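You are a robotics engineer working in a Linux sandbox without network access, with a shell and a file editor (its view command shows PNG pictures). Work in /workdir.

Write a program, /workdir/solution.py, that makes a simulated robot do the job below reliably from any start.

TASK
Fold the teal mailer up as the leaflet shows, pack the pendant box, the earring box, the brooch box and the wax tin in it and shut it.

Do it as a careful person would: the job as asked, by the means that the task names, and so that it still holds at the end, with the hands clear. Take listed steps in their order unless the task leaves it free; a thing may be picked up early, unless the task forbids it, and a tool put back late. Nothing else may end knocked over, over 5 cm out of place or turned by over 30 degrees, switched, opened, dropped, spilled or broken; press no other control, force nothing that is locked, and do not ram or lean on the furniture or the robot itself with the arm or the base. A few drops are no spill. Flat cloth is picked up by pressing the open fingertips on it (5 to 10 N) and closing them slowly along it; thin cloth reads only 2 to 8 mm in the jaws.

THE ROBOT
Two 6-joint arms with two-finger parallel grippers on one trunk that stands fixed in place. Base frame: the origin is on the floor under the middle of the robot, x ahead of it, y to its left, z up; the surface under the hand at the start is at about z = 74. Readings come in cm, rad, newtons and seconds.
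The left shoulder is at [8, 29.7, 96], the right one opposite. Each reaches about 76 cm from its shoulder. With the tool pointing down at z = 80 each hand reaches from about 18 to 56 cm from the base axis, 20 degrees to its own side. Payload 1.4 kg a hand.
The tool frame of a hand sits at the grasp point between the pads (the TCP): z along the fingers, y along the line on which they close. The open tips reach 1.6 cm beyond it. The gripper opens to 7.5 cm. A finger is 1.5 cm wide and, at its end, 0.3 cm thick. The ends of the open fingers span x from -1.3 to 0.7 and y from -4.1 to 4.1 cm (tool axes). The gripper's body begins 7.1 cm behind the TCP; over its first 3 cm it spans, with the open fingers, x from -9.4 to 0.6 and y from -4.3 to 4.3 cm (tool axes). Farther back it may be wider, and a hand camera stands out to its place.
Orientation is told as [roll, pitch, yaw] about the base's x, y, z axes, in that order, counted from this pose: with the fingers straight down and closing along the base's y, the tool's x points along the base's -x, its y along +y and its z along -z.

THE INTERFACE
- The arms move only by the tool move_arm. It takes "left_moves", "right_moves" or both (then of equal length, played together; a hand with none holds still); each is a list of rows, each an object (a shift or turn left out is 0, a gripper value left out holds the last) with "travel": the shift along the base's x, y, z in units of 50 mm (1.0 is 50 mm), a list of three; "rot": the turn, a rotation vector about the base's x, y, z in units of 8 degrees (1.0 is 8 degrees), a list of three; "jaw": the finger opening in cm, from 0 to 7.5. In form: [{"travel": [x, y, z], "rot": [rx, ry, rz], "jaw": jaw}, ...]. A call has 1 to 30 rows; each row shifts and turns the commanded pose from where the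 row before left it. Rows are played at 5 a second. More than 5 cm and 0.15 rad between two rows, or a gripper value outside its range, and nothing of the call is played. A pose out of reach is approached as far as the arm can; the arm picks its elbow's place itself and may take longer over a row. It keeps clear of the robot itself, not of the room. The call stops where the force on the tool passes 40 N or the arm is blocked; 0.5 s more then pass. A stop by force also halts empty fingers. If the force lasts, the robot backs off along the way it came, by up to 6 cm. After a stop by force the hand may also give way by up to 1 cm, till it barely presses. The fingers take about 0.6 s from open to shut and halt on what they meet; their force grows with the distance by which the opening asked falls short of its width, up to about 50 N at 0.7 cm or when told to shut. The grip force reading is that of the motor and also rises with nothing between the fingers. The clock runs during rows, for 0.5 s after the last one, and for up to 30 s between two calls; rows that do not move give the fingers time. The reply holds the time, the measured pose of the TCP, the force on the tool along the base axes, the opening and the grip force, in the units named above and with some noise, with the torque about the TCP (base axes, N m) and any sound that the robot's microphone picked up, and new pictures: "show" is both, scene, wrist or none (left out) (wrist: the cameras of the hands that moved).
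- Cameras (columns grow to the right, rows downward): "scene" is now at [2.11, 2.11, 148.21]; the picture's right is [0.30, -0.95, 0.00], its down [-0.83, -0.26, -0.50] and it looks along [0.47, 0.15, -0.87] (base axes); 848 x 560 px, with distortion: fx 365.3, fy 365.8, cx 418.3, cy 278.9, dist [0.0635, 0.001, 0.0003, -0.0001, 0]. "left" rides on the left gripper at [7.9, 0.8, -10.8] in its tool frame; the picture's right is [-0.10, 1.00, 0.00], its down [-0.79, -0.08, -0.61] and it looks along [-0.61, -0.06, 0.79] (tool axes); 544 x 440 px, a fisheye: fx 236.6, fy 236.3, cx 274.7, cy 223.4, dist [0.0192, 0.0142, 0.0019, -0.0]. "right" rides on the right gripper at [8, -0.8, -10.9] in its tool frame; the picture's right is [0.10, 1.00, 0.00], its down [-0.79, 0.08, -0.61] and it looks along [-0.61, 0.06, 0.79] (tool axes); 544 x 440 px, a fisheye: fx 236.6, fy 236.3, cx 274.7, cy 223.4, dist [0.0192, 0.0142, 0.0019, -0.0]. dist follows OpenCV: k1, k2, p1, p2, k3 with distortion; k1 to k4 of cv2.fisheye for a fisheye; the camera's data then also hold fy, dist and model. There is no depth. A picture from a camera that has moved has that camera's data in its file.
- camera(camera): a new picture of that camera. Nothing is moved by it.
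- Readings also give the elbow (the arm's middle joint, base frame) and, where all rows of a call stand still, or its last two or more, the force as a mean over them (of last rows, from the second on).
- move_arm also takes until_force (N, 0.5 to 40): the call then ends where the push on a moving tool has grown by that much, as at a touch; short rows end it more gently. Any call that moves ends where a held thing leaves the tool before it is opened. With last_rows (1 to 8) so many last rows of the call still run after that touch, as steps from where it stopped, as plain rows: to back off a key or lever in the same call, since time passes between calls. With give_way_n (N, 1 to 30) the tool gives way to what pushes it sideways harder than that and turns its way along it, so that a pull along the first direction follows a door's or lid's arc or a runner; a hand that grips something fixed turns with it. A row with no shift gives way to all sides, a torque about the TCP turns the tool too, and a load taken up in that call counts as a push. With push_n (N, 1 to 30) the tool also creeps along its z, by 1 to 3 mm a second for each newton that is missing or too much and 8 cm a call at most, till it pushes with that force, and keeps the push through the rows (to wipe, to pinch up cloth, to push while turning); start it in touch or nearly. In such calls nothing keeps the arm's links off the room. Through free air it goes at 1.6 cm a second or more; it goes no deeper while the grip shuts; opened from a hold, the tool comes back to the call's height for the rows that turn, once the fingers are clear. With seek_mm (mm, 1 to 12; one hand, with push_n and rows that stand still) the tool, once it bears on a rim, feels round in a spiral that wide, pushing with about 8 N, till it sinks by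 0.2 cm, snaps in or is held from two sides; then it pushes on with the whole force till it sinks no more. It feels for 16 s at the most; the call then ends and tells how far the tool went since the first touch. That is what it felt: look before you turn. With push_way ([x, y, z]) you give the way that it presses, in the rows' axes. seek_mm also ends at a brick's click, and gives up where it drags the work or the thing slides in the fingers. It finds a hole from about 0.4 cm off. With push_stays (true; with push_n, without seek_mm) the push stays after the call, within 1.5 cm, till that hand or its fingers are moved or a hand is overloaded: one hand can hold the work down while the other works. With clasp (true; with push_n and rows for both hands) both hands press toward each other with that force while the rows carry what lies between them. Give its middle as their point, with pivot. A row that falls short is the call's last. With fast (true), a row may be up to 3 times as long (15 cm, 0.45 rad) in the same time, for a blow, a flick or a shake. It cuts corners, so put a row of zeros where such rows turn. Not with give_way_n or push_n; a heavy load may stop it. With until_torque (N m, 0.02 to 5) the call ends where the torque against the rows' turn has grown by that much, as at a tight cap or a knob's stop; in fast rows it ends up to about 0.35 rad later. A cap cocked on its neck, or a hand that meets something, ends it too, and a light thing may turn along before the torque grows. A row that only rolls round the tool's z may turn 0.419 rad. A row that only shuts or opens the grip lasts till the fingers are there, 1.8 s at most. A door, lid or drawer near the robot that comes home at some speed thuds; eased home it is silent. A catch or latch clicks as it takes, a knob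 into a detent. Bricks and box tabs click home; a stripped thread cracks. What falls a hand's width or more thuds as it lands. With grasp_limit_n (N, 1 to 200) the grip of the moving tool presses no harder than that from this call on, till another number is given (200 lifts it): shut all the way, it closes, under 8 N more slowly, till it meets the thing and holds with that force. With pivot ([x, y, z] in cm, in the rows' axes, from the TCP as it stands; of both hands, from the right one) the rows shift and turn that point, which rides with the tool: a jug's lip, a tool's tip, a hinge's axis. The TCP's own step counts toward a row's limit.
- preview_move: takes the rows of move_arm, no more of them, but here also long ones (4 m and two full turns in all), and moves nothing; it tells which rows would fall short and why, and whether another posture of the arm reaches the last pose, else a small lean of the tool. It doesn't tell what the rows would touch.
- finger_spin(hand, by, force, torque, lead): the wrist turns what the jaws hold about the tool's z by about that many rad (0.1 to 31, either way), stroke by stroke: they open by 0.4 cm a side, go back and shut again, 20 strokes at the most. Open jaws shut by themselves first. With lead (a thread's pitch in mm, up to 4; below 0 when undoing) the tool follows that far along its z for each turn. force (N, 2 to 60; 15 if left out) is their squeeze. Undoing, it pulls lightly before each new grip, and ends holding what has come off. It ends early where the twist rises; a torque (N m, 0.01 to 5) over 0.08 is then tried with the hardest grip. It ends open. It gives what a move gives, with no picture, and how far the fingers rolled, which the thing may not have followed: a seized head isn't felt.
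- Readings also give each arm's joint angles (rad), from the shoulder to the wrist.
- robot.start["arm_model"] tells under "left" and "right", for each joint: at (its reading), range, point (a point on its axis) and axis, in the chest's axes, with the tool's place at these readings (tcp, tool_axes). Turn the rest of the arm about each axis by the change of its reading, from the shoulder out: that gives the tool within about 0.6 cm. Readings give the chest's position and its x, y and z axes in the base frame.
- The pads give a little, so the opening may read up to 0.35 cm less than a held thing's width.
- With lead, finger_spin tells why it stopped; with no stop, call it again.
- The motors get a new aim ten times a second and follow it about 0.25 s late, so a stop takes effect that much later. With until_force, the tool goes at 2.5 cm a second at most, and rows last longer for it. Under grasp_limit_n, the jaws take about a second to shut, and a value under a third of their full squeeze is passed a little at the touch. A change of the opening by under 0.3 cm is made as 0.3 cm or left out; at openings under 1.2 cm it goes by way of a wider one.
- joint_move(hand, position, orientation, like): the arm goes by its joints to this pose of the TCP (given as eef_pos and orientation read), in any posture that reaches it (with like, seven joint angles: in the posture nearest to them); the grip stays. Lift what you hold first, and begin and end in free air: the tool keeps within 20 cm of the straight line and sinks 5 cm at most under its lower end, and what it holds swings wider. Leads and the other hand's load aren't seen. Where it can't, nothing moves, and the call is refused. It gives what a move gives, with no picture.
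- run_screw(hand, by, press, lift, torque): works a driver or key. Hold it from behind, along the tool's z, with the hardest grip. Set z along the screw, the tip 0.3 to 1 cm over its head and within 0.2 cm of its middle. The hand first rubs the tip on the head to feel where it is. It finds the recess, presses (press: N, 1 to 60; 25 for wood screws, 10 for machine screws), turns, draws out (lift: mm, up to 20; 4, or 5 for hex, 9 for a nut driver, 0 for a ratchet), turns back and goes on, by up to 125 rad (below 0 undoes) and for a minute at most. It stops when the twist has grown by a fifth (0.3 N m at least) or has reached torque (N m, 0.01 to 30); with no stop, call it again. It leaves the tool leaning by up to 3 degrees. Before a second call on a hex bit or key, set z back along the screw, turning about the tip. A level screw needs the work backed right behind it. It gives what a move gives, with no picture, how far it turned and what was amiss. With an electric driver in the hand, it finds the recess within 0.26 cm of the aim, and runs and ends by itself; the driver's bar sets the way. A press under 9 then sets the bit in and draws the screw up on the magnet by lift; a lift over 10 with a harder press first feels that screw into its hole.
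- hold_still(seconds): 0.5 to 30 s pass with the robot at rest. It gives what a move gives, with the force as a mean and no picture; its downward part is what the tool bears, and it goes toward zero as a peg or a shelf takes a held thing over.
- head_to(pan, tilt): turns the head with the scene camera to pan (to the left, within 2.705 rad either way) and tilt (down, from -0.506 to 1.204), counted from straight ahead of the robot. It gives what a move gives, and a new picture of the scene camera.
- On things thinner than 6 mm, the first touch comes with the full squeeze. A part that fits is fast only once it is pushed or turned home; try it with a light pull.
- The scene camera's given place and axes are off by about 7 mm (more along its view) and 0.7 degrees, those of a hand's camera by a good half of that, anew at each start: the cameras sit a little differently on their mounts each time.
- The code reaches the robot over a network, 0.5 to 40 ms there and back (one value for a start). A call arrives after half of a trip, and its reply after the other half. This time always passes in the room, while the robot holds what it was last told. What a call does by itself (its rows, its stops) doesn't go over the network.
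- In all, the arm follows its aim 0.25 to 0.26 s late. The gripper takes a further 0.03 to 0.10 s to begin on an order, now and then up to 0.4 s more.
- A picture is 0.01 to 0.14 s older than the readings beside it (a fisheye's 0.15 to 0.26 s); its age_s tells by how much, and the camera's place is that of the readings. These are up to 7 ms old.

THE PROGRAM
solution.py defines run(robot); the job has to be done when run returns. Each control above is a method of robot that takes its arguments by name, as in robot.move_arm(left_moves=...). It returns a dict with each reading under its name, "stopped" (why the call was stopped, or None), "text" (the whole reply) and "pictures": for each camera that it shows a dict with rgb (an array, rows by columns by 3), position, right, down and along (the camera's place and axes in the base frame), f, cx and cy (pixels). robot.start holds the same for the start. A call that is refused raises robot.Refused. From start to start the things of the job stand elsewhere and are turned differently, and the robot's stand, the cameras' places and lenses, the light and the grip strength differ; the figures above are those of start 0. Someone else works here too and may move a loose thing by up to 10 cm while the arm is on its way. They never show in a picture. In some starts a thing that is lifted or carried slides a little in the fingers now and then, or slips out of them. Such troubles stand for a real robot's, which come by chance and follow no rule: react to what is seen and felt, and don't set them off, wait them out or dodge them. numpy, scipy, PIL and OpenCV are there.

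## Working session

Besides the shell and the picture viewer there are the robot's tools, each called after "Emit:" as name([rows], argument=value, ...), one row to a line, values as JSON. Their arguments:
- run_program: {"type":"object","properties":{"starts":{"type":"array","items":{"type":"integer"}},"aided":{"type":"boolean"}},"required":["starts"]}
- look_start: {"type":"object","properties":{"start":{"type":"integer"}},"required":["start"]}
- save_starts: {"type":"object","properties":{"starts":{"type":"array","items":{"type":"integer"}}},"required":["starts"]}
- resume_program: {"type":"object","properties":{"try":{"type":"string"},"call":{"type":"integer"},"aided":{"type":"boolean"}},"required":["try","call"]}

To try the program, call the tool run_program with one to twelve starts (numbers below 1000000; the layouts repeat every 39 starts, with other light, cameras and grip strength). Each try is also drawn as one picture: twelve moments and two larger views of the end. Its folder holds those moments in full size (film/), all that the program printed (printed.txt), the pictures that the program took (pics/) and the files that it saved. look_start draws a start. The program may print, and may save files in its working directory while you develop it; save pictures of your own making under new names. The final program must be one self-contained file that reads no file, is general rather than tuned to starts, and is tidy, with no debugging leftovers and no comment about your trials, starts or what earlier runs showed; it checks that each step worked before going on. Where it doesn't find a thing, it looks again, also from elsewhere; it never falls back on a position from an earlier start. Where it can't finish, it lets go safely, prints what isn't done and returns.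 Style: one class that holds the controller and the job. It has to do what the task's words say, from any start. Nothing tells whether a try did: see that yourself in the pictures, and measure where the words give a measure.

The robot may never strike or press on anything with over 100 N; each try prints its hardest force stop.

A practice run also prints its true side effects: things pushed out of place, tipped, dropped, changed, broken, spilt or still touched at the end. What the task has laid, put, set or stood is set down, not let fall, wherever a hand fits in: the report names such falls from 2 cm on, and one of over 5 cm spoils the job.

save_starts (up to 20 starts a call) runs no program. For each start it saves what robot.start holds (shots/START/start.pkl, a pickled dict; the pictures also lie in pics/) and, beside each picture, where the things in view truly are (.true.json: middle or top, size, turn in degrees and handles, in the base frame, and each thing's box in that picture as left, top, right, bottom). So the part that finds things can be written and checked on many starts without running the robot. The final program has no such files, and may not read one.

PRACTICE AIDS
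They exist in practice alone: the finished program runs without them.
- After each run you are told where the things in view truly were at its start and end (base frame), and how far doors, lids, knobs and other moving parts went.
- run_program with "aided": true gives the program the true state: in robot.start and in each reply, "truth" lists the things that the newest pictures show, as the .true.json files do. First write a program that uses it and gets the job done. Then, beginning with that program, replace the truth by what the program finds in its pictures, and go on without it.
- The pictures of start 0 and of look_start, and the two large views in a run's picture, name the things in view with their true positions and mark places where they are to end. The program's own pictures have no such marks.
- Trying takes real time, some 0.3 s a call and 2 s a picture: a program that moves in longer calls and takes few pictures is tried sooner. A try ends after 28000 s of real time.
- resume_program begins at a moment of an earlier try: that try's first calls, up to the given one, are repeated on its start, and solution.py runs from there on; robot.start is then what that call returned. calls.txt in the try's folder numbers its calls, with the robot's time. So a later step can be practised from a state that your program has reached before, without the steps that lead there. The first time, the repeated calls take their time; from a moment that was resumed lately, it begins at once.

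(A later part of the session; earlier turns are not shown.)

Emit:
resume_program(try="108_start149", call=193, aided=true)

```text
start 149: the program ran to its end; ended at 417 s after 33 calls; force stops 0; side effects: none; picture: runs/110_start149/film.png
truly, at the start (base frame, cm): teal mailer middle [35.3, 8.8, 74.1], turned -117.0 degrees; pendant box middle [27.6, 31.5, 74.9], turned -25.0 degrees; teal mailer inside top [35.6, 8.6, 74.3], turned -117.0 degrees; earring box middle [47.7, -18.9, 74.9], turned 81.0 degrees; brooch box middle [39.2, -19.9, 74.9], turned 76.0 degrees; wax tin middle [55.4, 19.8, 74.8], turned 99.0 degrees; teal mailer left front ear middle [33.4, 21.8, 74.1], turned to -0.0 degrees (shut 90.0, open 0.0); teal mailer left outer wall middle [40.6, 19.0, 74.1], turned to -0.0 degrees (shut 90.0, open 0.0); teal mailer left wall top middle [41.9, 21.6, 74.1], turned to -0.0 degrees (shut 90.0, open 0.0); teal mailer left inner wall middle [43.3, 24.2, 74.1], turned to -0.0 degrees (shut 90.0, open 0.0); teal mailer front wall middle [28.4, 12.3, 74.1], turned to 0.0 degrees (shut 90.0, open 0.0); teal mailer right inner wall middle [27.3, -6.7, 74.1], turned to -0.0 degrees (shut 90.0, open 0.0); teal mailer right wall top middle [28.6, -4.1, 74.1], turned to -0.0 degrees (shut 90.0, open 0.0); teal mailer right outer wall middle [30.0, -1.5, 74.1], turned to -0.0 degrees (shut 90.0, open 0.0); teal mailer right front ear middle [23.6, 2.8, 74.1], turned to -0.0 degrees (shut 90.0, open 0.0); teal mailer right back ear middle [37.2, -4.3, 74.1], turned to 0.0 degrees (shut 90.0, open 0.0)
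truly, at the end (base frame, cm): teal mailer middle [45.0, -0.4, 74.1], turned -99.0 degrees; pendant box middle [49.2, 30.0, 74.9], turned 89.0 degrees; teal mailer inside top [45.4, -0.4, 74.3], turned -99.0 degrees; earring box middle [48.1, -31.9, 74.9], turned 88.0 degrees; brooch box middle [38.0, -31.9, 74.9], turned 94.0 degrees; wax tin middle [39.2, 34.1, 74.8], turned 109.0 degrees; teal mailer right inner wall middle [42.4, -17.6, 74.2], turned to -0.0 degrees (shut 90.0, open 0.0); teal mailer left front ear middle [39.5, 11.3, 75.7], turned to 0.1 degrees (shut 90.0, open 0.0); teal mailer right wall top middle [42.8, -14.7, 74.2], turned to 0.3 degrees (shut 90.0, open 0.0); teal mailer right front ear middle [36.4, -9.9, 75.7], turned to 1.2 degrees (shut 90.0, open 0.0); teal mailer left inner wall middle [47.6, 16.8, 74.2], turned to -0.0 degrees (shut 90.0, open 0.0); teal mailer left wall top middle [47.1, 13.9, 74.2], turned to -0.0 degrees (shut 90.0, open 0.0); teal mailer right outer wall middle [43.3, -11.8, 74.2], turned to 0.2 degrees (shut 90.0, open 0.0); teal mailer right lid wing middle [51.8, -11.1, 84.0], turned to 0.2 degrees (shut 90.0, open 0.0); teal mailer left outer wall middle [46.7, 11.0, 74.2], turned to 0.1 degrees (shut 90.0, open 0.0); teal mailer right back ear middle [49.4, -11.9, 76.5], turned to -1.1 degrees (shut 90.0, open 0.0)
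truly, parts that move: teal mailer left front ear turns from 90 (shut) to 0 (open) degrees: -0 at the start, -0 to 0.1 on the way, 0.1 at the end; teal mailer left outer wall turns from 90 (shut) to 0 (open) degrees: -0 at the start, -0 to 0.1 on the way, 0.1 at the end; teal mailer left wall top turns from 90 (shut) to 0 (open) degrees: -0 at the start, -0 to -0 on the way, -0 at the end; teal mailer left inner wall turns from 90 (shut) to 0 (open) degrees: -0 at the start, -0 to -0 on the way, -0 at the end; teal mailer front wall turns from 90 (shut) to 0 (open) degrees: 0 at the start, 0 to 56.3 on the way, 37.9 at the end; teal mailer right inner wall turns from 90 (shut) to 0 (open) degrees: -0 at the start, -0 to -0 on the way, -0 at the end; teal mailer right wall top turns from 90 (shut) to 0 (open) degrees: -0 at the start, -0 to 0.4 on the way, 0.3 at the end; teal mailer right outer wall turns from 90 (shut) to 0 (open) degrees: -0 at the start, -0 to 1.3 on the way, 0.2 at the end
108_start149/s11
Not done: push the mailer into place, and all that follows it (stop here).
```

Emit:
resume_program(try="108_start145", call=193, aided=true)

```text
start 145: the program ran to its end; ended at 469 s after 33 calls; force stops 0; side effects: none; picture: runs/111_start145/film.png
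truly, at the start (base frame, cm): teal mailer middle [26.0, 4.6, 74.1], turned -92.0 degrees; pendant box middle [51.9, 24.5, 74.9], turned -114.0 degrees; teal mailer inside top [26.4, 4.6, 74.3], turned -92.0 degrees; earring box middle [36.0, -12.8, 74.9], turned 173.0 degrees; brooch box middle [51.6, -12.8, 74.9], turned 180.0 degrees; wax tin middle [42.4, 34.8, 74.8], turned -137.0 degrees; teal mailer right back ear middle [33.4, -6.3, 74.1], turned to 0.0 degrees (shut 90.0, open 0.0); teal mailer left inner wall middle [26.6, 22.0, 74.1], turned to -0.0 degrees (shut 90.0, open 0.0); teal mailer right wall top middle [25.6, -9.8, 74.1], turned to -0.0 degrees (shut 90.0, open 0.0); teal mailer right outer wall middle [25.7, -6.9, 74.1], turned to -0.0 degrees (shut 90.0, open 0.0); teal mailer right inner wall middle [25.5, -12.7, 74.1], turned to -0.0 degrees (shut 90.0, open 0.0); teal mailer left wall top middle [26.5, 19.1, 74.1], turned to -0.0 degrees (shut 90.0, open 0.0); teal mailer right lid wing middle [41.3, -5.4, 74.1], turned to 0.0 degrees (shut 90.0, open 0.0); teal mailer left back ear middle [34.0, 15.1, 74.1], turned to 0.0 degrees (shut 90.0, open 0.0); teal mailer left outer wall middle [26.4, 16.1, 74.1], turned to -0.0 degrees (shut 90.0, open 0.0); teal mailer back wall middle [33.9, 4.4, 74.1], turned to -0.0 degrees (shut 90.0, open 0.0)
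truly, at the end (base frame, cm): teal mailer middle [46.0, -0.8, 74.1], turned -95.0 degrees; pendant box middle [51.4, 30.5, 74.9], turned -91.0 degrees; teal mailer inside top [46.4, -0.9, 74.3], turned -95.0 degrees; earring box middle [49.0, -31.1, 74.9], turned -91.0 degrees; brooch box middle [39.2, -31.0, 74.9], turned -91.0 degrees; wax tin middle [42.4, 34.8, 74.8], turned -137.0 degrees; teal mailer right inner wall middle [44.4, -18.1, 74.2], turned to 0.1 degrees (shut 90.0, open 0.0); teal mailer right front ear middle [37.7, -10.8, 75.4], turned to 1.1 degrees (shut 90.0, open 0.0); teal mailer left front ear middle [39.6, 10.5, 75.4], turned to 0.0 degrees (shut 90.0, open 0.0); teal mailer right wall top middle [44.7, -15.2, 74.2], turned to 0.3 degrees (shut 90.0, open 0.0); teal mailer left inner wall middle [47.6, 16.5, 74.2], turned to 0.2 degrees (shut 90.0, open 0.0); teal mailer left wall top middle [47.3, 13.6, 74.2], turned to -0.1 degrees (shut 90.0, open 0.0); teal mailer right outer wall middle [44.9, -12.3, 74.2], turned to 0.4 degrees (shut 90.0, open 0.0); teal mailer right lid wing middle [53.6, -11.2, 84.0], turned to 0.0 degrees (shut 90.0, open 0.0); teal mailer left outer wall middle [47.0, 10.6, 74.2], turned to 0.1 degrees (shut 90.0, open 0.0); teal mailer right back ear middle [51.0, -12.0, 76.5], turned to -1.1 degrees (shut 90.0, open 0.0)
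truly, parts that move: teal mailer right back ear turns from 90 (shut) to 0 (open) degrees: 0 at the start, -8.3 to 0 on the way, -1.1 at the end; teal mailer left inner wall turns from 90 (shut) to 0 (open) degrees: -0 at the start, -0 to 0.2 on the way, 0.2 at the end; teal mailer right wall top turns from 90 (shut) to 0 (open) degrees: -0 at the start, -0.1 to 0.4 on the way, 0.3 at the end; teal mailer right outer wall turns from 90 (shut) to 0 (open) degrees: -0 at the start, -0 to 1.3 on the way, 0.4 at the end; teal mailer right inner wall turns from 90 (shut) to 0 (open) degrees: -0 at the start, -0 to 0.1 on the way, 0.1 at the end; teal mailer left wall top turns from 90 (shut) to 0 (open) degrees: -0 at the start, -0.1 to -0 on the way, -0.1 at the end; teal mailer right lid wing turns from 90 (shut) to 0 (open) degrees: 0 at the start, 0 to 0 on the way, 0 at the end; teal mailer left back ear turns from 90 (shut) to 0 (open) degrees: 0 at the start, -1.2 to 0.3 on the way, -1.2 at the end
108_start145/s13
Not done: push the mailer into place, and all that follows it (stop here).
```

```bash
cd /workdir/dev; cat p3_cal.py p4_see.py
```

```text
    # ---- the cameras ----

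    def eye(self, picture, flaws):
        """Where a picture was truly taken from, given the flaws of its camera and arm."""
        place, axes = picture['told']
        if picture['camera'] == 'scene':
            return place + axes @ flaws[:3], axes @ spin(np.radians(flaws[3:]))
        told_tcp, told_rot = picture['tool']
        tcp, rot = self.true_pose(picture['camera'], picture['joints'], flaws)
        return (tcp + rot @ (told_rot.T @ (place - told_tcp) + flaws[9:12]),
                rot @ spin(np.radians(flaws[12:])) @ told_rot.T @ axes)

    def snap(self, camera='scene'):
        """A new picture, with its viewpoint and with maps of how much each pixel looks like card and like wood."""
        picture = dict(self.robot.camera(camera=camera)['pictures'][camera], camera=camera)
        picture['told'] = (np.array(picture['position']),
                           upright(np.stack([picture['right'], picture['down'], picture['along']], 1)))
        if camera != 'scene':
            picture['joints'] = self.read_joints(camera)
            picture['tool'] = self.forward(camera, picture['joints'])[:2]
        picture['eye'] = self.eye(picture, self.scene_flaws if camera == 'scene' else self.flaws[camera])
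        return self.colour_maps(picture)

    @staticmethod
    def colour_maps(picture):
        sharp = picture['rgb'].astype(np.float32)
        r, g, b = cv2.split(cv2.GaussianBlur(sharp, (0, 0), 0.8))
        total = r + g + b + 25
        picture['teal'], picture['wood'] = ((g + b) / 2 - r) / total, (r - b) / total
        wood = picture['wood'] > 0.1
        ratio = np.median((g + b)[wood] / (r[wood] + 0.1)) if wood.any() else 1.3
        picture['card'] = sharp[..., 1] + sharp[..., 2] - ratio * sharp[..., 0]
        pixels = project(picture, grid(np.arange(36, 58, 0.5), np.arange(-38, 38, 0.5)))
        wood = np.vstack([sample(sharp, pixels)[sample(picture['wood'], pixels) > 0.08], [WOOD]])
        picture['balanced'] = sharp * (WOOD / np.median(wood, 0)).astype(np.float32)
        return picture

    @staticmethod
    def find_edges(picture, points, outward, reach, eye=None):
        """Looks for the step from card to table near each point. Gives its pixel, its normal and whether it is there."""
        pixels = project(picture, points, eye)
        normals = project(picture, points + 0.05 * outward, eye) - pixels
        along = project(picture, points + 0.05 * np.cross([0, 0, 1], outward), eye) - pixels
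        across = np.stack([along[:, 1], -along[:, 0]], 1) / np.linalg.norm(along, axis=1)[:, None]
        normals = across * np.sign((across * normals).sum(1))[:, None]
        offsets = np.arange(-reach - 4, reach + 4.01, 0.5)
        ray = pixels[:, None] + normals[:, None] * offsets[None, :, None]
        card, teal, wood = (sample(picture[key], ray) for key in ('card', 'teal', 'wood'))
        k = np.arange(8, len(offsets) - 8)
        level = (card[:, k - 5] + card[:, k - 6] + card[:, k - 7]) / 6
        step = ((teal[:, k - 5] > 0.13) & (teal[:, k - 8] > 0.13) & (teal[:, k + 5] < 0.1) & (wood[:, k + 8] > 0.06)
                & (card[:, k] >= level) & (card[:, k + 1] < level))
        found = np.where(step, offsets[k] + 0.5 * (card[:, k] - level) / np.maximum(card[:, k] - card[:, k + 1], 1e-6), 1e3)
        found = found[np.arange(len(points)), np.abs(found).argmin(1)]
        return pixels + normals * found[:, None], normals, found < 1e2

    def fit_flat(self, picture, place, free_eye=False, reaches=(12, 6, 3, 2)):
        """Fits the flat mailer's outline, by its place or by the viewpoint. Gives the place and the edges seen."""
        flat, outward = EDGE_POINT[EDGE_CUT] + [0, 0, CARD], EDGE_NORMAL[EDGE_CUT]

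        def pose(x):
            eye = (picture['eye'][0] + x[:3], spin(x[3:] / 20) @ picture['eye'][1]) if free_eye else picture['eye']
            return frame(place if free_eye else place + x * [1, 1, 3]), eye

        def misfit(x):
            (rot, origin), eye = pose(x)
            miss = ((project(picture, flat[seen] @ rot.T + origin, eye) - pixels[seen]) * normals[seen]).sum(1)
            return np.r_[miss, (x - guess) * 0.05 * reach]

        guess = np.zeros(6 if free_eye else 3)
        for reach in reaches:
            (rot, origin), eye = pose(guess)
            pixels, normals, seen = self.find_edges(picture, flat @ rot.T + origin, outward @ rot.T, reach, eye)
            fit = least_squares(misfit, guess, loss='cauchy', f_scale=max(0.4, reach / 4), max_nfev=15)
            guess = fit.x
        seen[seen] = np.abs(fit.fun[:-len(guess)]) < 1.2
        return place if free_eye else place + guess * [1, 1, 3], (flat[seen], pixels[seen], normals[seen])

    def find_flat(self, picture):
        """The flat mailer's place, wherever it lies, or None."""
        grid = np.stack(np.meshgrid(np.arange(-15, 110, 0.5), np.arange(-70, 70, 0.5), [TABLE]), -1)[:, :, 0]
        pixels = project(picture, grid)
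        view = (sample(picture['teal'], pixels) > 0.13) * 1.0 - (sample(picture['wood'], pixels) > 0.08)
        matches = []
        for turn in range(-180, 180, 5):
            shape = np.zeros((113, 113), np.uint8)
            for _, _, _, outline in PANELS.values():
                cv2.fillPoly(shape, [np.round(outline @ rz(turn)[:2, :2].T * 2 + 56).astype(np.int32)], 1)
            pattern = 2.0 * shape - cv2.dilate(shape, np.ones((7, 7), np.uint8))
            score = cv2.matchTemplate(view.astype(np.float32), pattern.astype(np.float32), cv2.TM_CCORR)
            _, best, _, (i, j) = cv2.minMaxLoc(score)
            matches.append((best / np.abs(pattern).sum(), *grid[j + 56, i + 56, :2], turn))
        score, *place = max(matches)
        place, edges = self.fit_flat(picture, np.array(place))
        return place if score > 0.5 and len(edges[0]) > 60 else None

    @staticmethod
    def find_fingertips(pictures):
        """The pixel where the shut fingers end: they are the one thing that is dark in every picture."""
        light = cv2.GaussianBlur(np.max([p['rgb'].max(2) for p in pictures], 0).astype(np.float32), (0, 0), 0.6)
        tcp, rot = pictures[0]['tool']
        column, row = project(pictures[0], tcp + rot @ [0.7, 0, 1.6], pictures[0]['told']).astype(int)
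        patch = cv2.resize(light[row - 30:row + 40, column - 30:column + 30], None, fx=4, fy=4)
        rows, columns = np.nonzero(patch < (np.percentile(patch, 3) + np.percentile(patch, 30)) / 2)
        end = rows < rows.min() + 12
        return np.array([column - 30 + (columns[end].mean() + 0.5) / 4 - 0.5, row - 30 + rows.min() / 4 - 0.5])

    def viewpoints(self, hand):
        """Poses in which the hand's camera has the mailer before it, with the hand turned in different ways."""
        rot, origin = frame(self.place)
        middle = origin + rot @ [4, 0, 0]
        poses = []
        for out, ahead, turn, height in ((0, 0, 20, 12), (0, 35, 0, 7), (45, 20, 0, 7), (35, 0, -40, 12),
                                         (40, 0, -90, 8), (10, 30, -80, 8), (-10, 10, -40, 7)):
            options = []
            for x in range(31, 50, 3):
                for y in range(-12, 28, 3):
                    tcp, axes = self.to_base(hand, [x, y, height], lean(out, ahead, turn), place=(0, 0, 0))[:2]
                    camera, along = tcp + axes @ [8, 0, -11], axes @ [-0.45, 0, 0.89]
                    seen = camera + along * (camera[2] - TABLE) / max(-along[2], 0.4)
                    options.append((np.linalg.norm(seen - middle), tcp, axes))
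            for _, tcp, axes in sorted(options, key=lambda option: option[0]):
                if self.inverse(hand, tcp, axes)[1] > 0.12:
                    poses.append((tcp, axes, 0, FREE))
                    break
        return poses

    def calibrate(self):
        """Finds the mailer, and from its outline in all cameras the flaws of the arms and cameras."""
        scene = self.snap()
        self.place = self.find_flat(scene)
        if self.place is None:
            return False
        views, tips = [], {}
        for hand in SIDE:
            pictures = []
            for pose in self.viewpoints(hand):
                self.travel(hand, pose, 7)
                self.wait(0.5)
                pictures.append(self.snap(hand))
            self.park(hand)
            tips[hand] = pictures[0], self.find_fingertips(pictures)
            views += [(p, self.fit_flat(p, self.place, True, (30, 20, 10, 5, 3, 2))[1]) for p in pictures]
        again = self.find_flat(self.snap())
        views = [(p, edges) for p, edges in views if len(edges[0]) > 90]
        if again is None or np.abs(again - self.place).max() > 0.4 or any(
                sum(p['camera'] == hand for p, _ in views) < 4 for hand in SIDE):
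            return False
        views.append((scene, self.fit_flat(scene, self.place, True)[1]))
        self.adjust(views, tips)
        return True

    def adjust(self, views, tips):
        arm_spread = [1.5, 1.5, 1.5, 2, 2, 4, 0.25, 0.25, 0.2, 0.5, 0.4, 0.6, 0.4, 0.4, 0.4]
        spread = np.r_[5, 5, 5, 0.7, 0.7, 1.2, 0.7, 0.7, 0.7, arm_spread, arm_spread]

        def split(x):
            x = x * spread
            return self.place + x[:3], {'scene': x[3:9], 'left': x[9:24], 'right': x[24:]}

        def misfit(x):
            place, flaws = split(x)
            rot, origin = frame(place)
            misses = [x]
            for picture, (points, pixels, normals) in views:
                eye = self.eye(picture, flaws[picture['camera']])
                weight = 2.0 if picture['camera'] == 'scene' else 0.25
                misses.append(weight * ((project(picture, points @ rot.T + origin, eye) - pixels) * normals).sum(1))
            for hand, (picture, pixel) in tips.items():
                tcp, axes = self.true_pose(hand, picture['joints'], flaws[hand])
                misses.append(project(picture, tcp + axes @ [0.6, 0, 1.5], self.eye(picture, flaws[hand])) - pixel)
            return np.concatenate(misses)

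        fit = least_squares(misfit, np.zeros(len(spread)), loss='soft_l1', f_scale=2, max_nfev=25)
        self.place, self.flaws = split(fit.x)
        self.scene_flaws = self.flaws.pop('scene')
        self.fit = fit


    # ---- looking ----

    def survey(self, picture):
        """Finds the table's near edge and its ends, and the foot of whatever stands behind the flat mailer."""
        xs, ys = np.arange(15, 100, 0.5), np.arange(-60, 60, 0.5)
        points = grid(xs, ys)
        redness, blueness, light = hues(sample(picture['balanced'], project(picture, points)), 0.5)
        wood = (blueness < -0.075) & (redness > 0) & (light > -1.2)
        rows = np.array([np.median(row[seen]) if seen.sum() > 30 else -9 for row, seen in zip(light, wood)])
        near = xs[(xs < 40) & (rows < np.median(rows[(xs > 38) & (xs < 52)]) - 0.25)].max(initial=xs[0])
        grey = np.percentile(blueness[(xs > near + 2) & (xs < 85)], 20, axis=0) > -0.11
        self.table = (near, ys[grey & (ys < -32)].max(initial=ys[0]), ys[grey & (ys > 32)].min(initial=ys[-1]))
        card = cKDTree(card_points(self.angles, self.place)).query(points)[0]
        blocked = ~wood & (card > 1) & (xs > near + 5)[:, None]
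        bulk = cv2.morphologyEx(blocked.astype(np.uint8), cv2.MORPH_OPEN, np.ones((21, 15)))
        blocked = cv2.morphologyEx(blocked * cv2.dilate(bulk, np.ones((11, 11))), cv2.MORPH_OPEN, np.ones((3, 3)))
        blocked[-1] = 1
        self.leaflet = points[blocked.argmax(0) - 2, np.arange(len(ys))][np.abs(ys) < 38][::2]

    def beyond(self, y):
        """The x up to which the table is free."""
        return np.interp(y, self.leaflet[:, 1], self.leaflet[:, 0])

    def find_thing(self, picture, name, near, within):
        """A thing's spot, at most that far from a place, or None."""
        height = THINGS[name][2]
        span = np.arange(-within - 7, within + 7, 0.4)
        points = grid(span + near[0], span + near[1], height)
        seen = np.dstack(hues(sample(picture['balanced'], project(picture, points)), 1.5))
        seen[..., :2] *= np.exp(0.6 * np.maximum(seen[..., 2:], -0.6))      # the cameras show bright colours paler
        like = np.exp(-0.5 * (((seen - HUES[name]) / [0.055, 0.04, 0.45])**2).sum(2))
        score = cv2.blur(like, (5, 5)) - 1.5 * cv2.blur(like, (33, 33))
        x, y = points[..., 0], points[..., 1]
        far = np.minimum(self.beyond(y - 1), self.beyond(y + 1))
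        if picture['camera'] != 'scene' and within > 10:
            far = self.leaflet[:, 0].min() - 4
        score[(x < self.table[0]) | (x > far - 1) | (y < self.table[1]) | (y > self.table[2])] = 0
        score[np.hypot(x - near[0], y - near[1]) > within] = 0
        if score.max() < (0.25 if within > 10 else 0.12):
            return None
        x, y, _ = points.reshape(-1, 3)[score.argmax()]
        floor = CARD if self.inside([x, y]) else 0
        part = window(project(picture, grid([x - 3.6, x + 3.6], [y - 3.6, y + 3.6], 1)), picture, 2)
        seen = cv2.GaussianBlur(picture['balanced'][part], (0, 0), 0.6).reshape(-1, 3) @ [[1, 0, 0.2], [-1, -1, 0.2], [0, 1, 0.2]]
        teal = np.clip(picture['teal'][part] / 0.3, 0, 1)

        def misfit(spot, lid=1):
            top, foot = (project(picture, outline(name, spot, floor + z)) for z in (height, 0))
            whole = paint(part, [cv2.convexHull(np.vstack([top, foot]).astype(np.float32))[:, 0]])
            regions = np.stack([lid * paint(part, [top]), whole, (1 - whole) * teal, np.ones_like(whole)], -1).reshape(-1, 4)
            return (regions @ np.linalg.lstsq(regions, seen, rcond=None)[0] - seen).ravel()

        steps = np.array([0.15, 0.15, 4])
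        fits = [refine(lambda spot: misfit(spot, 0), np.array([x, y, turn]), steps, (3, 2, 1)) for turn in range(0, 180, 30)]
        return refine(misfit, min(fits, key=lambda fit: fit[1])[0], steps, (1, 1))[0]

    def inside(self, spot):
        """Whether a spot lies over the mailer's floor."""
        rot, origin = frame(self.place)
        return (np.abs(([*spot[:2], TABLE] - origin) @ rot)[:2] < [5, 8]).all()

    def evidence(self, picture):
        """The part of a picture round the mailer, how much of each pixel there is teal, and whether it can be trusted."""
        redness, blueness, light = hues(picture['balanced'], 0.6)
        teal = np.clip((0.06 - redness) / 0.34, 0, 1)
        teal = 2 * teal / (1 + teal)        # the card is half as bright as the table, and so shows less in a mixed pixel
        lines = cv2.morphologyEx(redness, cv2.MORPH_TOPHAT, np.ones((5, 5)))
        lines = np.clip((lines - 1.5 * np.median(np.r_[lines[teal > 0.9], 0])) / 0.25, 0, 0.7)
        teal = np.minimum(teal, 1 - lines)
        card, anchor = card_points(self.angles, self.place), project(picture, [self.leaflet[:, 0].min(), 0, TABLE + 5])
        if picture['camera'] not in self.backdrop:
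            whole = tuple(slice(0, size) for size in teal.shape)
            drawn = draw_card(picture, whole, *lay_out(self.angles, self.place))
            other = (cv2.blur(teal, (3, 3)) > 0.55) & (cv2.dilate(drawn, np.ones((17, 17))) < 0.1)
            self.backdrop[picture['camera']] = cv2.dilate(other.astype(np.uint8), np.ones((9, 9))), anchor
        other, was = self.backdrop[picture['camera']]
        strange = (redness > -0.17) & ((light < -0.75) | (redness > 0.2) | (blueness > 0.03))
        strange = cv2.dilate(cv2.morphologyEx(strange.astype(np.uint8), cv2.MORPH_OPEN, np.ones((6, 6))), np.ones((7, 7)))
        if self.boxed:
            rot, origin = frame(self.place)
            contents = project(picture, np.array(list(product((-4.5, 4.8), (-7, 7), (0, 2.3)))) @ rot.T + origin)
            cv2.fillConvexPoly(strange, cv2.convexHull(contents.astype(np.int32)), 1)
        part = window(project(picture, np.vstack([card, card_points({}, self.place)])), picture, 45)
        return part, teal[part], (strange + np.roll(other, np.round(anchor - was).astype(int), (1, 0)) == 0)[part]

    def fit_card(self, pictures):
        """Fits the mailer's place, the offsets of the hands' pictures and the creases' angles. Tells whether they match."""
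        views = [(picture, *self.evidence(picture)) for picture in pictures]
        loose = ('lid', 'tuck', 'left wing', 'right wing') if self.boxed else CREASES
        expected = np.r_[self.place, self.offsets, [self.angles[name] for name in loose]]
        spread = np.r_[9, 9, 30, np.full(4, 3), np.full(len(loose), 30)]
        steps = np.r_[0.12, 0.12, 0.4, np.full(4, 0.5), [0.7 if name in ('back', 'lid') else 2.5 for name in loose]]

        def angles(x):
            return self.angles | dict(zip(loose, np.maximum(x[7:], 0)))

        def misfit(x):
            panels = lay_out(angles(x), x[:3])
            misses = [(draw_card(picture, part, *panels, offset) - teal)[trusted]
                      for (picture, part, teal, trusted), offset in zip(views, (0, x[3:5], x[5:7]))]
            return np.concatenate(misses + [3 * np.tanh((x - expected) / spread)])

        def scan(x, k, values):
            return min((np.r_[x[:k], value, x[k + 1:]] for value in (x[k], *values)), key=lambda trial: (misfit(trial)**2).sum())

        x = expected
        for _ in range(3):
            before = x
            for size, k in product((60, 20), range(3)):
                x = scan(x, k, x[k] + size * steps[k] * np.array([-1, -0.5, 0.5, 1]))
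            x[:7] = refine(lambda head: misfit(np.r_[head, x[7:]]), x[:7], steps[:7], (8, 4, 2))[0]
            for k in range(7, len(x)):
                x = scan(x, k, range(0, 100, 6))
            x, cost = refine(misfit, x, steps, (3, 1.5, 1))
            if (np.abs(x - before) < 4 * steps).all():
                break
        self.misfit = cost / sum((teal * trusted).sum() for _, _, teal, trusted in views)
        self.place = x[:3]
        if self.misfit < 0.15:
            self.offsets, self.angles = x[3:7], angles(x)
        return self.misfit < 0.15

    def look(self):
        """Looks at the mailer and the things with all cameras. The hands are parked."""
        for _ in range(4):
            self.wait(0.5)
            pictures = [self.snap(camera) for camera in ('scene', *SIDE)]
            if self.fit_card(pictures):
                break
        else:
            raise Trouble('the mailer cannot be made out')
        if not self.packed:
            self.things = {}
            for picture in pictures:
                self.notice(picture)

    def notice(self, picture):
        """Looks for the things that are still missing: a hand's camera is trusted only for the table right before it."""
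        place, axes = picture['eye']
        middle = place + axes[:, 2] * (TABLE - place[2]) / min(axes[2, 2], -0.5)
        for name in THINGS.keys() - self.things.keys():
            if (spot := self.find_thing(picture, name, middle, 70 if picture['camera'] == 'scene' else 22)) is not None:
                self.things[name] = spot

    def search(self):
        """Looks for missing things from other places over the table."""
        for hand, (x, y, turn) in product(SIDE, ((28, 16, 0), (46, 28, -35), (36, 36, 50))):
            if len(self.things) < len(THINGS):
                self.travel(hand, self.to_base(hand, [x, y, 22], rz(turn) @ lean(0, 15), 7.5, place=(0, 0, 0)), 22)
                self.wait(0.5)
                self.notice(self.snap(hand))
                self.notice(self.snap())
                self.park(hand)
```

```bash
cd /workdir/dev; cat p5_move.py p6_fold.py
```

```text
    # ---- shifting the mailer ----

    def obstacles(self, but=None):
        """Points on the leaflet, on a wall at the table's ends and on the things that lie about."""
        points = [self.leaflet + [0, 0, z] for z in range(0, 21, 3)]
        points += [grid(np.arange(15, 80, 2), self.table[1:], z).reshape(-1, 3) for z in range(0, 31, 3)]
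        for name, spot in self.things.items():
            if name != but:
                corners = outline(name, spot, THINGS[name][2])
                points += [corners + (np.roll(corners, 1, 0) - corners) * k for k in (0, 0.25, 0.5, 0.75)]
        return np.vstack(points)

    def raised(self, place):
        """Points on the edges of the card that stand off the table."""
        card = card_points(self.angles, place)
        return card[card[:, 2] > TABLE + 0.6]

    def can_reach(self, hand, pose, obstacles, margin=1.2, bend=0.55):
        """Whether a hand gets into a pose, clear of obstacles and with its elbow still bent that far."""
        if (np.linalg.norm(pose[0] - 20 * pose[1][:, 2] - self.arm[hand]['point'][1]) > 58
                or grazes(pose, obstacles, margin) or grazes(pose, PLATE, margin + 0.6)):
            return False
        q, spare = self.inverse(hand, *pose[:2])
        return spare > 0.06 and q[2] > bend

    def is_doubted(self, spot, within):
        return any(np.hypot(*(doubted[:2] - spot[:2])) < within for doubted in self.doubted)

    def pushes(self, goal):
        """Pushes at the card's edges, the most useful first: the fingertip's way, and where the mailer ends."""
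        def room(at, turn):
            x, y = ((card[::3, :2] - middle) @ rz(turn)[:2, :2].T + at).T
            return min(1.5, foot.query(np.c_[x, y])[0].min(), (np.minimum(self.beyond(y - 1), self.beyond(y + 1)) - x).min())

        card = card_points(self.angles, (0, 0, 0)) - [0, 0, TABLE]
        middle = card[:, :2].mean(0)
        radius = 0.9 * np.sqrt(((card[:, :2] - middle)**2).sum(1).mean())
        low = EDGE_CUT & (card[:, 2] < 0.5)
        rim, outward = card[low, :2], EDGE_NORMAL[low, :2]
        roomy = cKDTree(card[:, :2]).query(rim + 1.2 * outward)[0] > 1.1
        beside = [cKDTree(rim).query(rim + side * outward[:, ::-1] * [1, -1])[0] < 0.3 for side in (-1, 1)]
        foot = cKDTree(np.unique(self.obstacles()[:, :2], axis=0))
        start, target = (rz(place[2])[:2, :2] @ middle + place[:2] for place in (self.place, goal))
        first, options = room(start, self.place[2]), []
        for (point, normal), slant in product(zip(*(a[roomy & beside[0] & beside[1]][::3] for a in (rim, outward))), (-12, 0, 12)):
            force, arm = -rz(slant)[:2, :2] @ normal, point - middle
            rate = np.degrees(arm[0] * force[1] - arm[1] * force[0]) / radius**2
            at, turn, crowding = start, self.place[2], 0
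            way = [at + rz(turn)[:2, :2] @ (arm + k * normal) for k in (1.2, 0.3)]
            for _ in range(min(14, int(45 / (0.7 * abs(rate) + 1e-3)))):
                at, turn = at + 0.7 * rz(turn + 0.35 * rate)[:2, :2] @ force, turn + 0.7 * rate
                axes, free = rz(turn)[:2, :2], room(at, turn)
                way, crowding = way + [at + axes @ (arm + 0.3 * normal)], max(crowding, first - free)
                miss = np.hypot(np.linalg.norm(at - target), radius * np.radians(wrap(turn - goal[2])))
                if (min(way[0][0], way[-1][0]) > max(self.table[0] + 1, 21) and at[0] > min(self.table[0] + 8, start[0])
                        and not self.is_doubted(way[0], 0.6)):
                    options.append((miss + 4 * crowding - free, np.array(way), np.r_[at - axes @ middle, turn]))
        return [option[1:] for option in sorted(options, key=lambda option: option[0])]

    def pusher(self, way, end):
        """A hand and its poses for drawing a fingertip along a way on the table, or None.

        The fingers trail the wrist, since a fingertip that points ahead jams on the table.
        """
        obstacles, raised = self.obstacles(), (self.raised(self.place), self.raised(end))
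        heading = np.r_[way[-1] - way[1], 0] / np.linalg.norm(way[-1] - way[1])
        for hand in sorted(SIDE, key=lambda hand: -SIDE[hand] * way[:, 1].mean()):
            away = np.r_[way.mean(0) - self.arm[hand]['point'][0][:2], 0]
            bearing = np.degrees(np.arctan2(away[1], away[0]))
            for back, turn in product((0, 15, 28, 38), (0, 35, -35)):
                tilt = 12 * heading - back * away / np.linalg.norm(away)
                axes = spin(np.radians(np.cross([0, 0, 1], tilt))) @ rz(bearing + turn) @ DOWN
                poses = [(np.r_[point, TABLE - 0.05] - axes @ lowest(axes), axes, 0, FREE) for point in way]
                if (tilt @ heading > 6 and np.linalg.norm(tilt) < 42 and not any(grazes(poses[k], raised[k], 1.5) for k in (0, -1))
                        and all(self.can_reach(hand, poses[k], obstacles) for k in (0, -1))):
                    return hand, poses
        return None

    def shove(self):
        """Gives the mailer one push toward its place."""
        for way, end in self.pushes(self.goal())[:600]:
            if (found := self.pusher(way, end)):
                hand, poses = found
                self.doubted = self.doubted[-1:] + [way[0]]
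                self.travel(hand, (poses[0][0] + [0, 0, 1], *poses[0][1:]), 8)
                self.follow(hand, poses + [(poses[-2][0] + [0, 0, 1], *poses[-1][1:])], 0.7)
                self.place = end
                return
        raise Trouble('no hand reaches an edge to push at')

    def on_front(self, hand, jaw=0, tip=0, down=0):
        """The pose with the jaws on the standing front wall, with the mailer's other side tipped up by that angle."""
        wall, pivot = self.angles['front'], np.array([0, 20, 0])
        point, axes = np.array([-5.15 - 3.2 * cos(wall), 3.4, 0.15 + 3.2 * sin(wall)]), ry(wall - 90) @ lean(28, 0, -90)
        return self.to_base(hand, pivot + rx(-tip) @ (point - pivot), rx(-tip) @ axes, jaw, [0, 0, -down], [0.7, 0, 1.6])

    def hold_front(self, hand):
        self.travel(hand, self.on_front(hand, 3), 9)
        self.follow(hand, [self.on_front(hand)] * 6, grasp_limit_n=30)

    def drag(self):
        """Takes the mailer by its front wall and draws it onto the bench."""
        hand = 'left' if self.place[1] > 0 else 'right'
        self.hold_front(hand)
        self.place = BENCH.copy()
        self.follow(hand, [self.on_front(hand)], 0.6)

    def stage(self):
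        """The lid's angle at this stage, and how near to the robot the mailer may lie for its next fold."""
        back = self.angles['back']
        back, nearest = (0, 29) if back < 30 else (38, 34) if back < 62 else (75, 40.5)
        return back, max(nearest, min(self.table[0] + 8, 40.6))

    def clearance(self, points):
        return (self.beyond(points[:, 1]) - points[:, 0]).min()

    def lid_room(self, place):
        """For each hand, how far it stays from the leaflet when it gets behind the lid. 3 is plenty."""
        back = self.stage()[0]
        rot, origin = frame(place)
        sweep = np.array([[24 - back / 20 if back < 62 else 0, v, 0] for v in range(12, 31, 2)])
        return {hand: min(3, self.clearance(sweep * [1, side, 1] @ rot.T + origin)) for hand, side in SIDE.items()}

    def goal(self):
        """The place nearest to the bench where the mailer and a hand behind it keep clear of the leaflet."""
        back, nearest = self.stage()
        places = product(np.arange(nearest + 1.5, 42.1 if back else 41.1, 0.5), (-1, 0, 1), (-3, 0, 3))
        for place in sorted(places, key=lambda place: np.linalg.norm((place - BENCH) * [1, 1.5, 0.6])):
            if min(max(self.lid_room(place).values()), self.clearance(card_points({'back': back}, place))) > 2:
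                return np.array(place, float)
        return np.array([nearest + 1.2, 0, 0])

    def lies_well(self):
        x, y, turn = self.place
        nearest = self.stage()[1]
        farthest = BENCH[0] + 1.5 if max(self.lid_room(self.place).values()) > 0.8 else nearest + 1.8
        slack = 1.5 if self.angles['front'] > 60 else 2.4
        return nearest < x < farthest and abs(y) < slack and abs(wrap(turn)) < 2.6 * slack

    # ---- folding ----

    def prise(self, hand):
        """Bends a wing of the flat lid up, so that a finger fits under it.

        One fingertip stands on the lid and the other on the table beyond the wing. The jaws nip the
        wing's edge and go on closing, while the hand rocks over the standing finger.
        """
        def rock(angle, gap, reach, jaw, height=CARD - 0.05, down=0, inward=0):
            return self.to_base(hand, [16.3, 12.13 - reach, height], rx(angle) @ lean(0, 35), jaw,
                                [0, -inward, -down], [0.7, -gap / 2, 1.6])

        def standing(push):
            return rock(start, 6.8, 6.3, 6.8, down=push)

        start, wing, self.prised = -5.5, 4.5, hand
        self.travel(hand, rock(start, 6.8, 6.3, 6.8, 1.6), 4)
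        push = self.bear(hand, standing, 22)
        axis = rz(self.place[2])[:, 0] * SIDE[hand]
        while start < 1.5 and axis @ self.reading[f'{hand}_wrist_torque'] > 0.3:        # all the load is on the outer finger
            start, push = start + 1, push + 1.5 + (22 - self.reading[f'{hand}_force'][2]) / 2
            self.follow(hand, [standing(push)])
        start += (0, -1.5, 1)[self.round % 3]
        self.follow(hand, [rock(start, 6.1, 6.2, wing - 0.3, down=push + 1, inward=4)], 0.5, grasp_limit_n=7.5)
        gap, poses = max(wing + 0.5, self.reading[f'{hand}_finger_gap'] - 0.6), []
        for angle in np.linspace(start + 2.5, 24, 4):
            reach = wing + gap * cos(angle) - np.sqrt(wing**2 - (gap * sin(angle))**2)
            poses.append(rock(angle, gap, reach, None, down=push + 1, inward=4))
        self.follow(hand, poses, 0.45)
        self.wait(0.5)
        self.angles[f'{hand} wing'] = 14 if self.reading[f'{hand}_finger_gap'] > wing else 5
        self.follow(hand, [rock(24, gap, reach, gap + 1.2, 0.6), rock(12, gap, reach, gap + 1.2, 2.5)], grasp_limit_n=200)

    def sweep(self, hand, behind, angles, finger=TIP, step=1.2):
        """Pushes a panel round its crease; behind gives the hand's stop for each angle."""
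        self.stroke(hand, [behind(angle) for angle in angles], step, finger)

    def raise_back(self, hand, start, far, rest):
        """Gets behind the lid, under its raised wing at first, and folds the back wall over that far, to stay at rest."""
        def behind(angle, v=None):
            v = v or np.interp(angle, [0, 10, 25], [8.7, 8.4, 6.5])
            flat = lean(np.interp(angle, [0, 15, 60, 120, 160], [65, 78, 78, 68, 55]), np.interp(angle, [0, 60, 140], [22, 16, 5]))
            axes = flat @ rz(np.interp(angle, [0, 20, 140], [0, 12, 100]))
            return [5.15 + 11.5 * cos(angle) + 0.15 * sin(angle), v, 0.25 + 11.5 * sin(angle)], axes

        finger = np.array([0.6, 3.75, 1.6])
        if far < 90:
            self.hold_down(OTHER[hand], 0, 6, lean(35, 0, -90), 20)
        else:
            self.hold_down(OTHER[hand], -2, 11, lean(40, 10), 21)
        self.reach(hand, *behind(start, 13.2), 7.5, 4, finger)
        way = [angle for angle in (5, 10, 17, 25, 40, 55, 70, 80, 95, 110, 125, 140, 148) if start < angle < far]
        self.sweep(hand, behind, [start, *way, far], finger)
        self.wait(5)
        self.sweep(hand, behind, np.linspace(far, rest - 8, 6), finger, 1.5)
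        self.angles['back'] = rest
        self.stroke(hand, [behind(rest - 8, 15)], 2, finger)

    def raise_front(self, hand):
        """Gets under the front wall while the other hand tips the mailer back, and folds it far over, so that it stays upright."""
        def tipping(angle):
            angle = self.angles['back'] - angle
            return [5.15 + 14.5 * cos(angle) - 0.4 * sin(angle), 4.5, 0.15 + 14.5 * sin(angle)], lean(30, 15, -90)

        def pressed(angle, force=3.3):
            reach = np.interp(angle, [0, 40, 90], [4.7, 4.5, 4.2])
            along, across = np.array([-cos(angle), 0, sin(angle)]), np.array([sin(angle), 0, cos(angle)])
            late = np.interp(angle, [20, 120], [0, 1])
            return ([-5.15, -2.5, 0.15] + reach * along - 0.3 * across, lean(12 + 18 * late, 29 + 19 * late, -90 - 25 * late),
                    0, force * across * np.interp(angle, [8, 30, 135, 145], [0, 1, 1, 1.8]))

        other, under = OTHER[hand], ([-8.7, -2.5, 0.7], pressed(55)[1])
        self.reach(hand, [-12, -2.5, 1], pressed(0)[1], 0, 4)
        if self.angles['front'] < 25:
            self.reach(other, *tipping(-14), 0, 12)
            self.sweep(other, tipping, [-5, 4, 13, 22], step=0.6)
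            self.stroke(hand, [under], 0.7)
        self.hold_down(other, 1.5, 2.8, lean(43, 3, -90), 23)
        self.stroke(hand, [under], 0.7)
        self.sweep(hand, pressed, [45, 65], step=0.8)
        self.ease(other, 0.55)      # a floor that is pressed into the table makes the ears catch on the side walls
        self.sweep(hand, pressed, [80, 95, 110, 125, 135, 145], step=0.8)
        self.wait(5)
        self.sweep(hand, lambda angle: pressed(angle, 0), [130, 110, 90, 70], step=1.2)
        self.angles['front'] = 78
        self.stroke(hand, [(pressed(70)[0] + away, pressed(70)[1]) for away in ([-1.2, 1, 1], [-2, 9, 3])], 2)

    def fold_ear(self, hand, wall):
        """Folds an ear far in, so that it stays inside the side wall. A low push spares the wall's own crease."""
        ear, sign = f'{hand} {wall} ear', 1 if wall == 'back' else -1
        rot, shift = fold(self.angles)[wall]

        def pressed(angle, force=1.1, reach=None):
            reach = reach or np.interp(angle, [0, 60], [4.0, 3.7])
            along, across = np.array([0, cos(angle), sin(angle)]), np.array([0, -sin(angle), cos(angle)])
            late = np.interp(angle, [30, 120], [0, 1])
            axes = lean(45, 27 - 10 * late, -108 - 12 * late) if wall == 'back' else lean(42, 18 - 18 * late, -90 + 20 * late)
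            low = np.interp(angle, [-25, 0, 60, 135], [1.6, 1.6, 1.6, 1.0] if wall == 'back' else [2.5, 1.6, 1.5, 1.0])
            return (rot @ ([sign * (5.15 + low), 8.5, 0.15] + reach * along - 0.3 * across) + shift, axes,
                    0, force * rot @ across * np.interp(angle, [0, 20], [0, 1]))

        self.hold_for_side(hand, self.hold_side)
        self.reach(hand, *pressed(-15, 0, 7.5)[:3], 7)
        self.sweep(hand, pressed, [-25, 0, 20, 40, 60, 80, 100, 120, 137 + 7 * min(self.round, 2)], step=0.8)
        self.wait(5)
        self.sweep(hand, lambda angle: pressed(angle, 0), [120, 100, 65])
        self.angles[ear] = 80
        self.stroke(hand, [(pressed(65)[0] + [0, 4, 2], pressed(65)[1])], 2)

    def hold_ears(self, hand):
        """Pins the mailer by the two ears of one side. Gives the poses that draw them together, which stands their walls up."""
        def pressing(push, way=1.0):
            point = [way * (back - front) / 2, 9.2, 4.35 + 0.85 * way]
            return self.to_base(hand, point, rz(-3) @ lean(45, 0, 90), 2.2 + way * (2.8 + front + back),
                                [0, 0, -push], [-1.3, 0, 0.5])

        front, back = (np.clip(5 * cos(self.angles[wall]) - 1.2, 0, 1.1) for wall in ('front', 'back'))
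        tcp, *rest = pressing(0)
        self.travel(hand, (tcp + [0, 0, 1.2], *rest), 8)
        push = self.bear(hand, pressing, 18)
        return [pressing(push, way) for way in np.repeat([0.8, 0.6, 0.4, 0.2, 0], 2)]

    def stands(self, hand):
        """Whether a side wall stands, with its inner wall rolled in."""
        outer, top, inner = (self.angles[f'{hand} {name}'] for name in ('outer', 'top', 'inner'))
        return outer > 78 and outer + top + inner > 240

    def hold_for_side(self, hand, by_wall):
        """Holds the mailer with the other hand: in the given way if that hand's side wall stands, else on the floor."""
        if self.stands(OTHER[hand]):
            by_wall(OTHER[hand])
        else:
            self.hold_down(OTHER[hand], -0.2, 3.2, lean(41, 4, -90), 20, 9)

    def lift_side(self, hand):
        """Gets under a side wall while the other hand tips the mailer, and stands it up, so that it stays half raised."""
        def stop(v, z, out=40, force=0.0, ahead=30):
            return [-0.7, v, z], lean(out, ahead), 0, [0, -force, 0]

        other = OTHER[hand]
        self.hold_front(other)
        self.reach(hand, *stop(22, 0.9, ahead=15)[:3], 7)
        self.follow(other, [self.on_front(other, tip=5)], 0.4)
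        self.stroke(hand, [stop(21, 0.7, ahead=15), stop(19.1, 0.7, ahead=15)], 0.8)
        self.follow(other, [self.on_front(other), self.on_front(other, down=6)], 0.4)
        self.stroke(hand, [stop(19.0, 1.8, 42, 0.2, 15), stop(18.3, 4.0, 44, 0.4, 20), stop(16.5, 6.5, 44, 0.5),
                           stop(14, 8.5, 42, 0.5), stop(11, 9.6, 40, 0.5), stop(8, 9.7, 35, 0.5)], 0.8)
        self.wait(3)
        self.stroke(hand, [stop(12, 9.6), stop(16, 8.5), stop(18, 9.5)], 1.5)
        self.angles.update({f'{hand} outer': 45, f'{hand} inner': 8})

    def crease_side(self, hand):
        """Breaks the crease at the outer wall's top, which the narrow strip beside it would otherwise leave straight."""
        def clamped(outer, inner, jaw=0, spare=-0.25, force=0):
            along = np.array([0, cos(outer), sin(outer)])
            point = [-1.5, 8.83, 0.15] + 5.31 * along + spare * np.array([0, cos(inner), sin(inner)])
            return self.to_base(hand, point, lean(90 - inner, 28), jaw, -force * along, [0.7, 0, 1.6])

        def hooked(v, z, inward, gap):
            return self.to_base(hand, [-1.5, v, z], lean(-inward, 28), gap, finger=[0.7, -gap / 2, 1.6])

        outer = self.angles[f'{hand} outer']
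        inner = outer + self.angles[f'{hand} top'] + self.angles[f'{hand} inner']
        self.hold_for_side(hand, self.pin_ridge)
        if inner < 120:
            self.travel(hand, clamped(outer, inner, 4, 7.5), 11)
            self.follow(hand, [clamped(outer, (outer + inner) / 2, 4)])
            self.follow(hand, [clamped(outer, outer + 3)] * 2, grasp_limit_n=30)
        else:       # the inner wall has been rolled in before: it is drawn out and straightened first
            self.travel(hand, hooked(5, 5.3, 12, 7.5), 11)
            self.follow(hand, [hooked(10.3, 5.3, 18, 7.5), hooked(12.4, 3.8, 22, 6), hooked(13.3, 2.6, 22, 2.5)], 0.6)
            self.follow(hand, [clamped(*stage, 0, 0.9) for stage in ((18, 112), (18, 112), (35, 80), (47, 38))], 0.5)
            self.wait(4)
            self.follow(hand, [clamped(47, 48, 1.8, 0.9)] * 2 + [clamped(47, 50, 1.8, -0.6)] * 2 + [clamped(47, 50, 0, -0.6)] * 3, 0.4)
        for stage in ((36, 70), (25, 95), (14, 115), (10, 118)):
            self.follow(hand, [clamped(*stage, force=1.5)], 0.5)
        self.wait(7)
        self.follow(hand, [clamped(30, 118), clamped(45, 118), clamped(64, 118)], 0.5)
        self.wait(2)
        self.follow(hand, [clamped(47, 108), clamped(35, 100)] + [clamped(35, 100, 2.5)] * 2 + [clamped(35, 102, 2.5, 7.5)], grasp_limit_n=200)
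        self.angles.update({f'{hand} outer': 36, f'{hand} top': 58, f'{hand} inner': 4 if inner < 120 else 25})

    def roll_side(self, hand):
        """One finger stands the outer wall up and backs it, while the other rolls the inner wall in until its tab clicks."""
        def backed(outer, out, gap, force, reach=4.3, down=0, jaw=None):
            along, across = np.array([0, cos(outer), sin(outer)]), np.array([0, -sin(outer), cos(outer)])
            return self.to_base(hand, [-0.9, 8.83, 0.15] + reach * along - 0.15 * across, lean(out, 33),
                                gap if jaw is None else jaw, force * across - [0, 0, down], [0.7, gap / 2, 1.6])

        clicks = self.clicks
        self.pressed.discard(hand)
        draw = self.hold_side(OTHER[hand]) if self.stands(OTHER[hand]) else self.hold_ears(OTHER[hand])
        self.travel(hand, backed(14, 55, 7.5, 0, 7.5), 11)
        self.follow(hand, [backed(20, 55, 7.5, 0, 4.6)], 1)
        self.follow(hand, [backed(outer, 55 + outer / 18, 7.5, np.interp(outer, [30, 87], [0, 1.4])) for outer in (30, 45, 60, 75, 87)], 0.6)
        self.angles[f'{hand} outer'] = 87
        self.follow(hand, [backed(87, 60, gap, 1.4) for gap in (7, 6.5, 6, 5.5)], 0.3)
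        self.follow(hand, [backed(87, 45, 5.5, 1.2), backed(87, 33, 5.2, 1)], 0.3)
        self.angles.update({f'{hand} top': 60, f'{hand} inner': 15})
        if draw:
            self.follow(OTHER[hand], draw)
            self.angles.update(front=90, back=90)
        self.follow(hand, [backed(87, *stop) for stop in ((22, 4.9, 0.8, 4.2, 1), (12, 4.6, 0.6, 4.0, 2), (3, 4.5, 0.5, 3.0, 3), (3, 4.4, 0.5, 2.0, 3),
                                                         (3, 4.2, 0.5, 1.0, 3), (3, 3.9, 0.5, 0.5, 3))], 0.3)
        self.follow(hand, [backed(90, 1, gap, 0.8, 0.6, 0, 0) for gap in (3, 2.2, 1.5, 1, 1, 1, 1, 1)], 0.5, grasp_limit_n=25)
        self.angles.update({f'{hand} {name}': 90 for name in ('outer', 'top', 'inner', 'front ear', 'back ear')})
        self.seat_tab(hand, clicks)

    def astride(self, hand, height, jaw, down=0, ahead=33, u=-0.9):
        """The pose with the jaws on both faces of a side wall."""
        return self.to_base(hand, [u, 8.5, height], lean(0, ahead), jaw, [0, 0, -down], [0.7, 0, 1.6])

    def seat_tab(self, hand, clicks):
        """The tab still rides on the floor: grips the wall lightly and draws it down into its slot, lower down if need be."""
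        self.follow(hand, [self.astride(hand, 1, 1.4)] * 3, grasp_limit_n=200)
        for height, grip in ((4.2, 13), (3.4, 12), (3.4, 10)):
            self.follow(hand, [self.astride(hand, height, 1.4)] * 2, 0.6, grasp_limit_n=200)
            self.follow(hand, [self.astride(hand, height, 0)] * 6, grasp_limit_n=grip)
            if height > 4:
                self.let_go(OTHER[hand], 3)
                self.park(OTHER[hand])
            for down in range(7, 32, 3):
                self.follow(hand, [self.astride(hand, height - down / 40, 0, down)] * 2)
                if self.clicks > clicks:
                    return
                if self.reading[f'{hand}_force'][2] > 26 or self.where(hand)[2] < 1.5:
                    break
            self.follow(hand, [self.astride(hand, height - 0.4, 0)] + [self.astride(hand, height - 0.4, 1.4)] * 3, grasp_limit_n=200)
        self.let_go(hand, 7.5)

    def press_ridge(self, hand, u=-1.6, out=35):
        """Presses a side wall's tab right home, with the fingers' slanted edges across that wall's ridge."""
        def pressing(push):
            return self.to_base(hand, [u, 8.3, 5.7], rz(-5) @ lean(out, 0, 90), 3, [0, 0, -push], [-1.3, 0, 0.5])

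        tcp, *rest = pressing(0)
        self.travel(hand, (tcp + [0, 0, 1.2], *rest), 8)
        self.bear(hand, pressing, 20)
        self.pressed.add(hand)

    def pin_ridge(self, hand):
        """Pins the mailer by a finished side wall, with the wrist well out of the other hand's way."""
        self.press_ridge(hand, -2.6, 47)

    def hold_side(self, hand):
        """Holds the mailer by a finished side wall."""
        self.travel(hand, self.astride(hand, 3.1, 3.5, 0, 45, -1.7), 8)
        self.follow(hand, [self.astride(hand, 3.1, 0, down, 45, -1.7) for down in (0, 0, 0, 0, 0, 0, 6)], grasp_limit_n=30)
```

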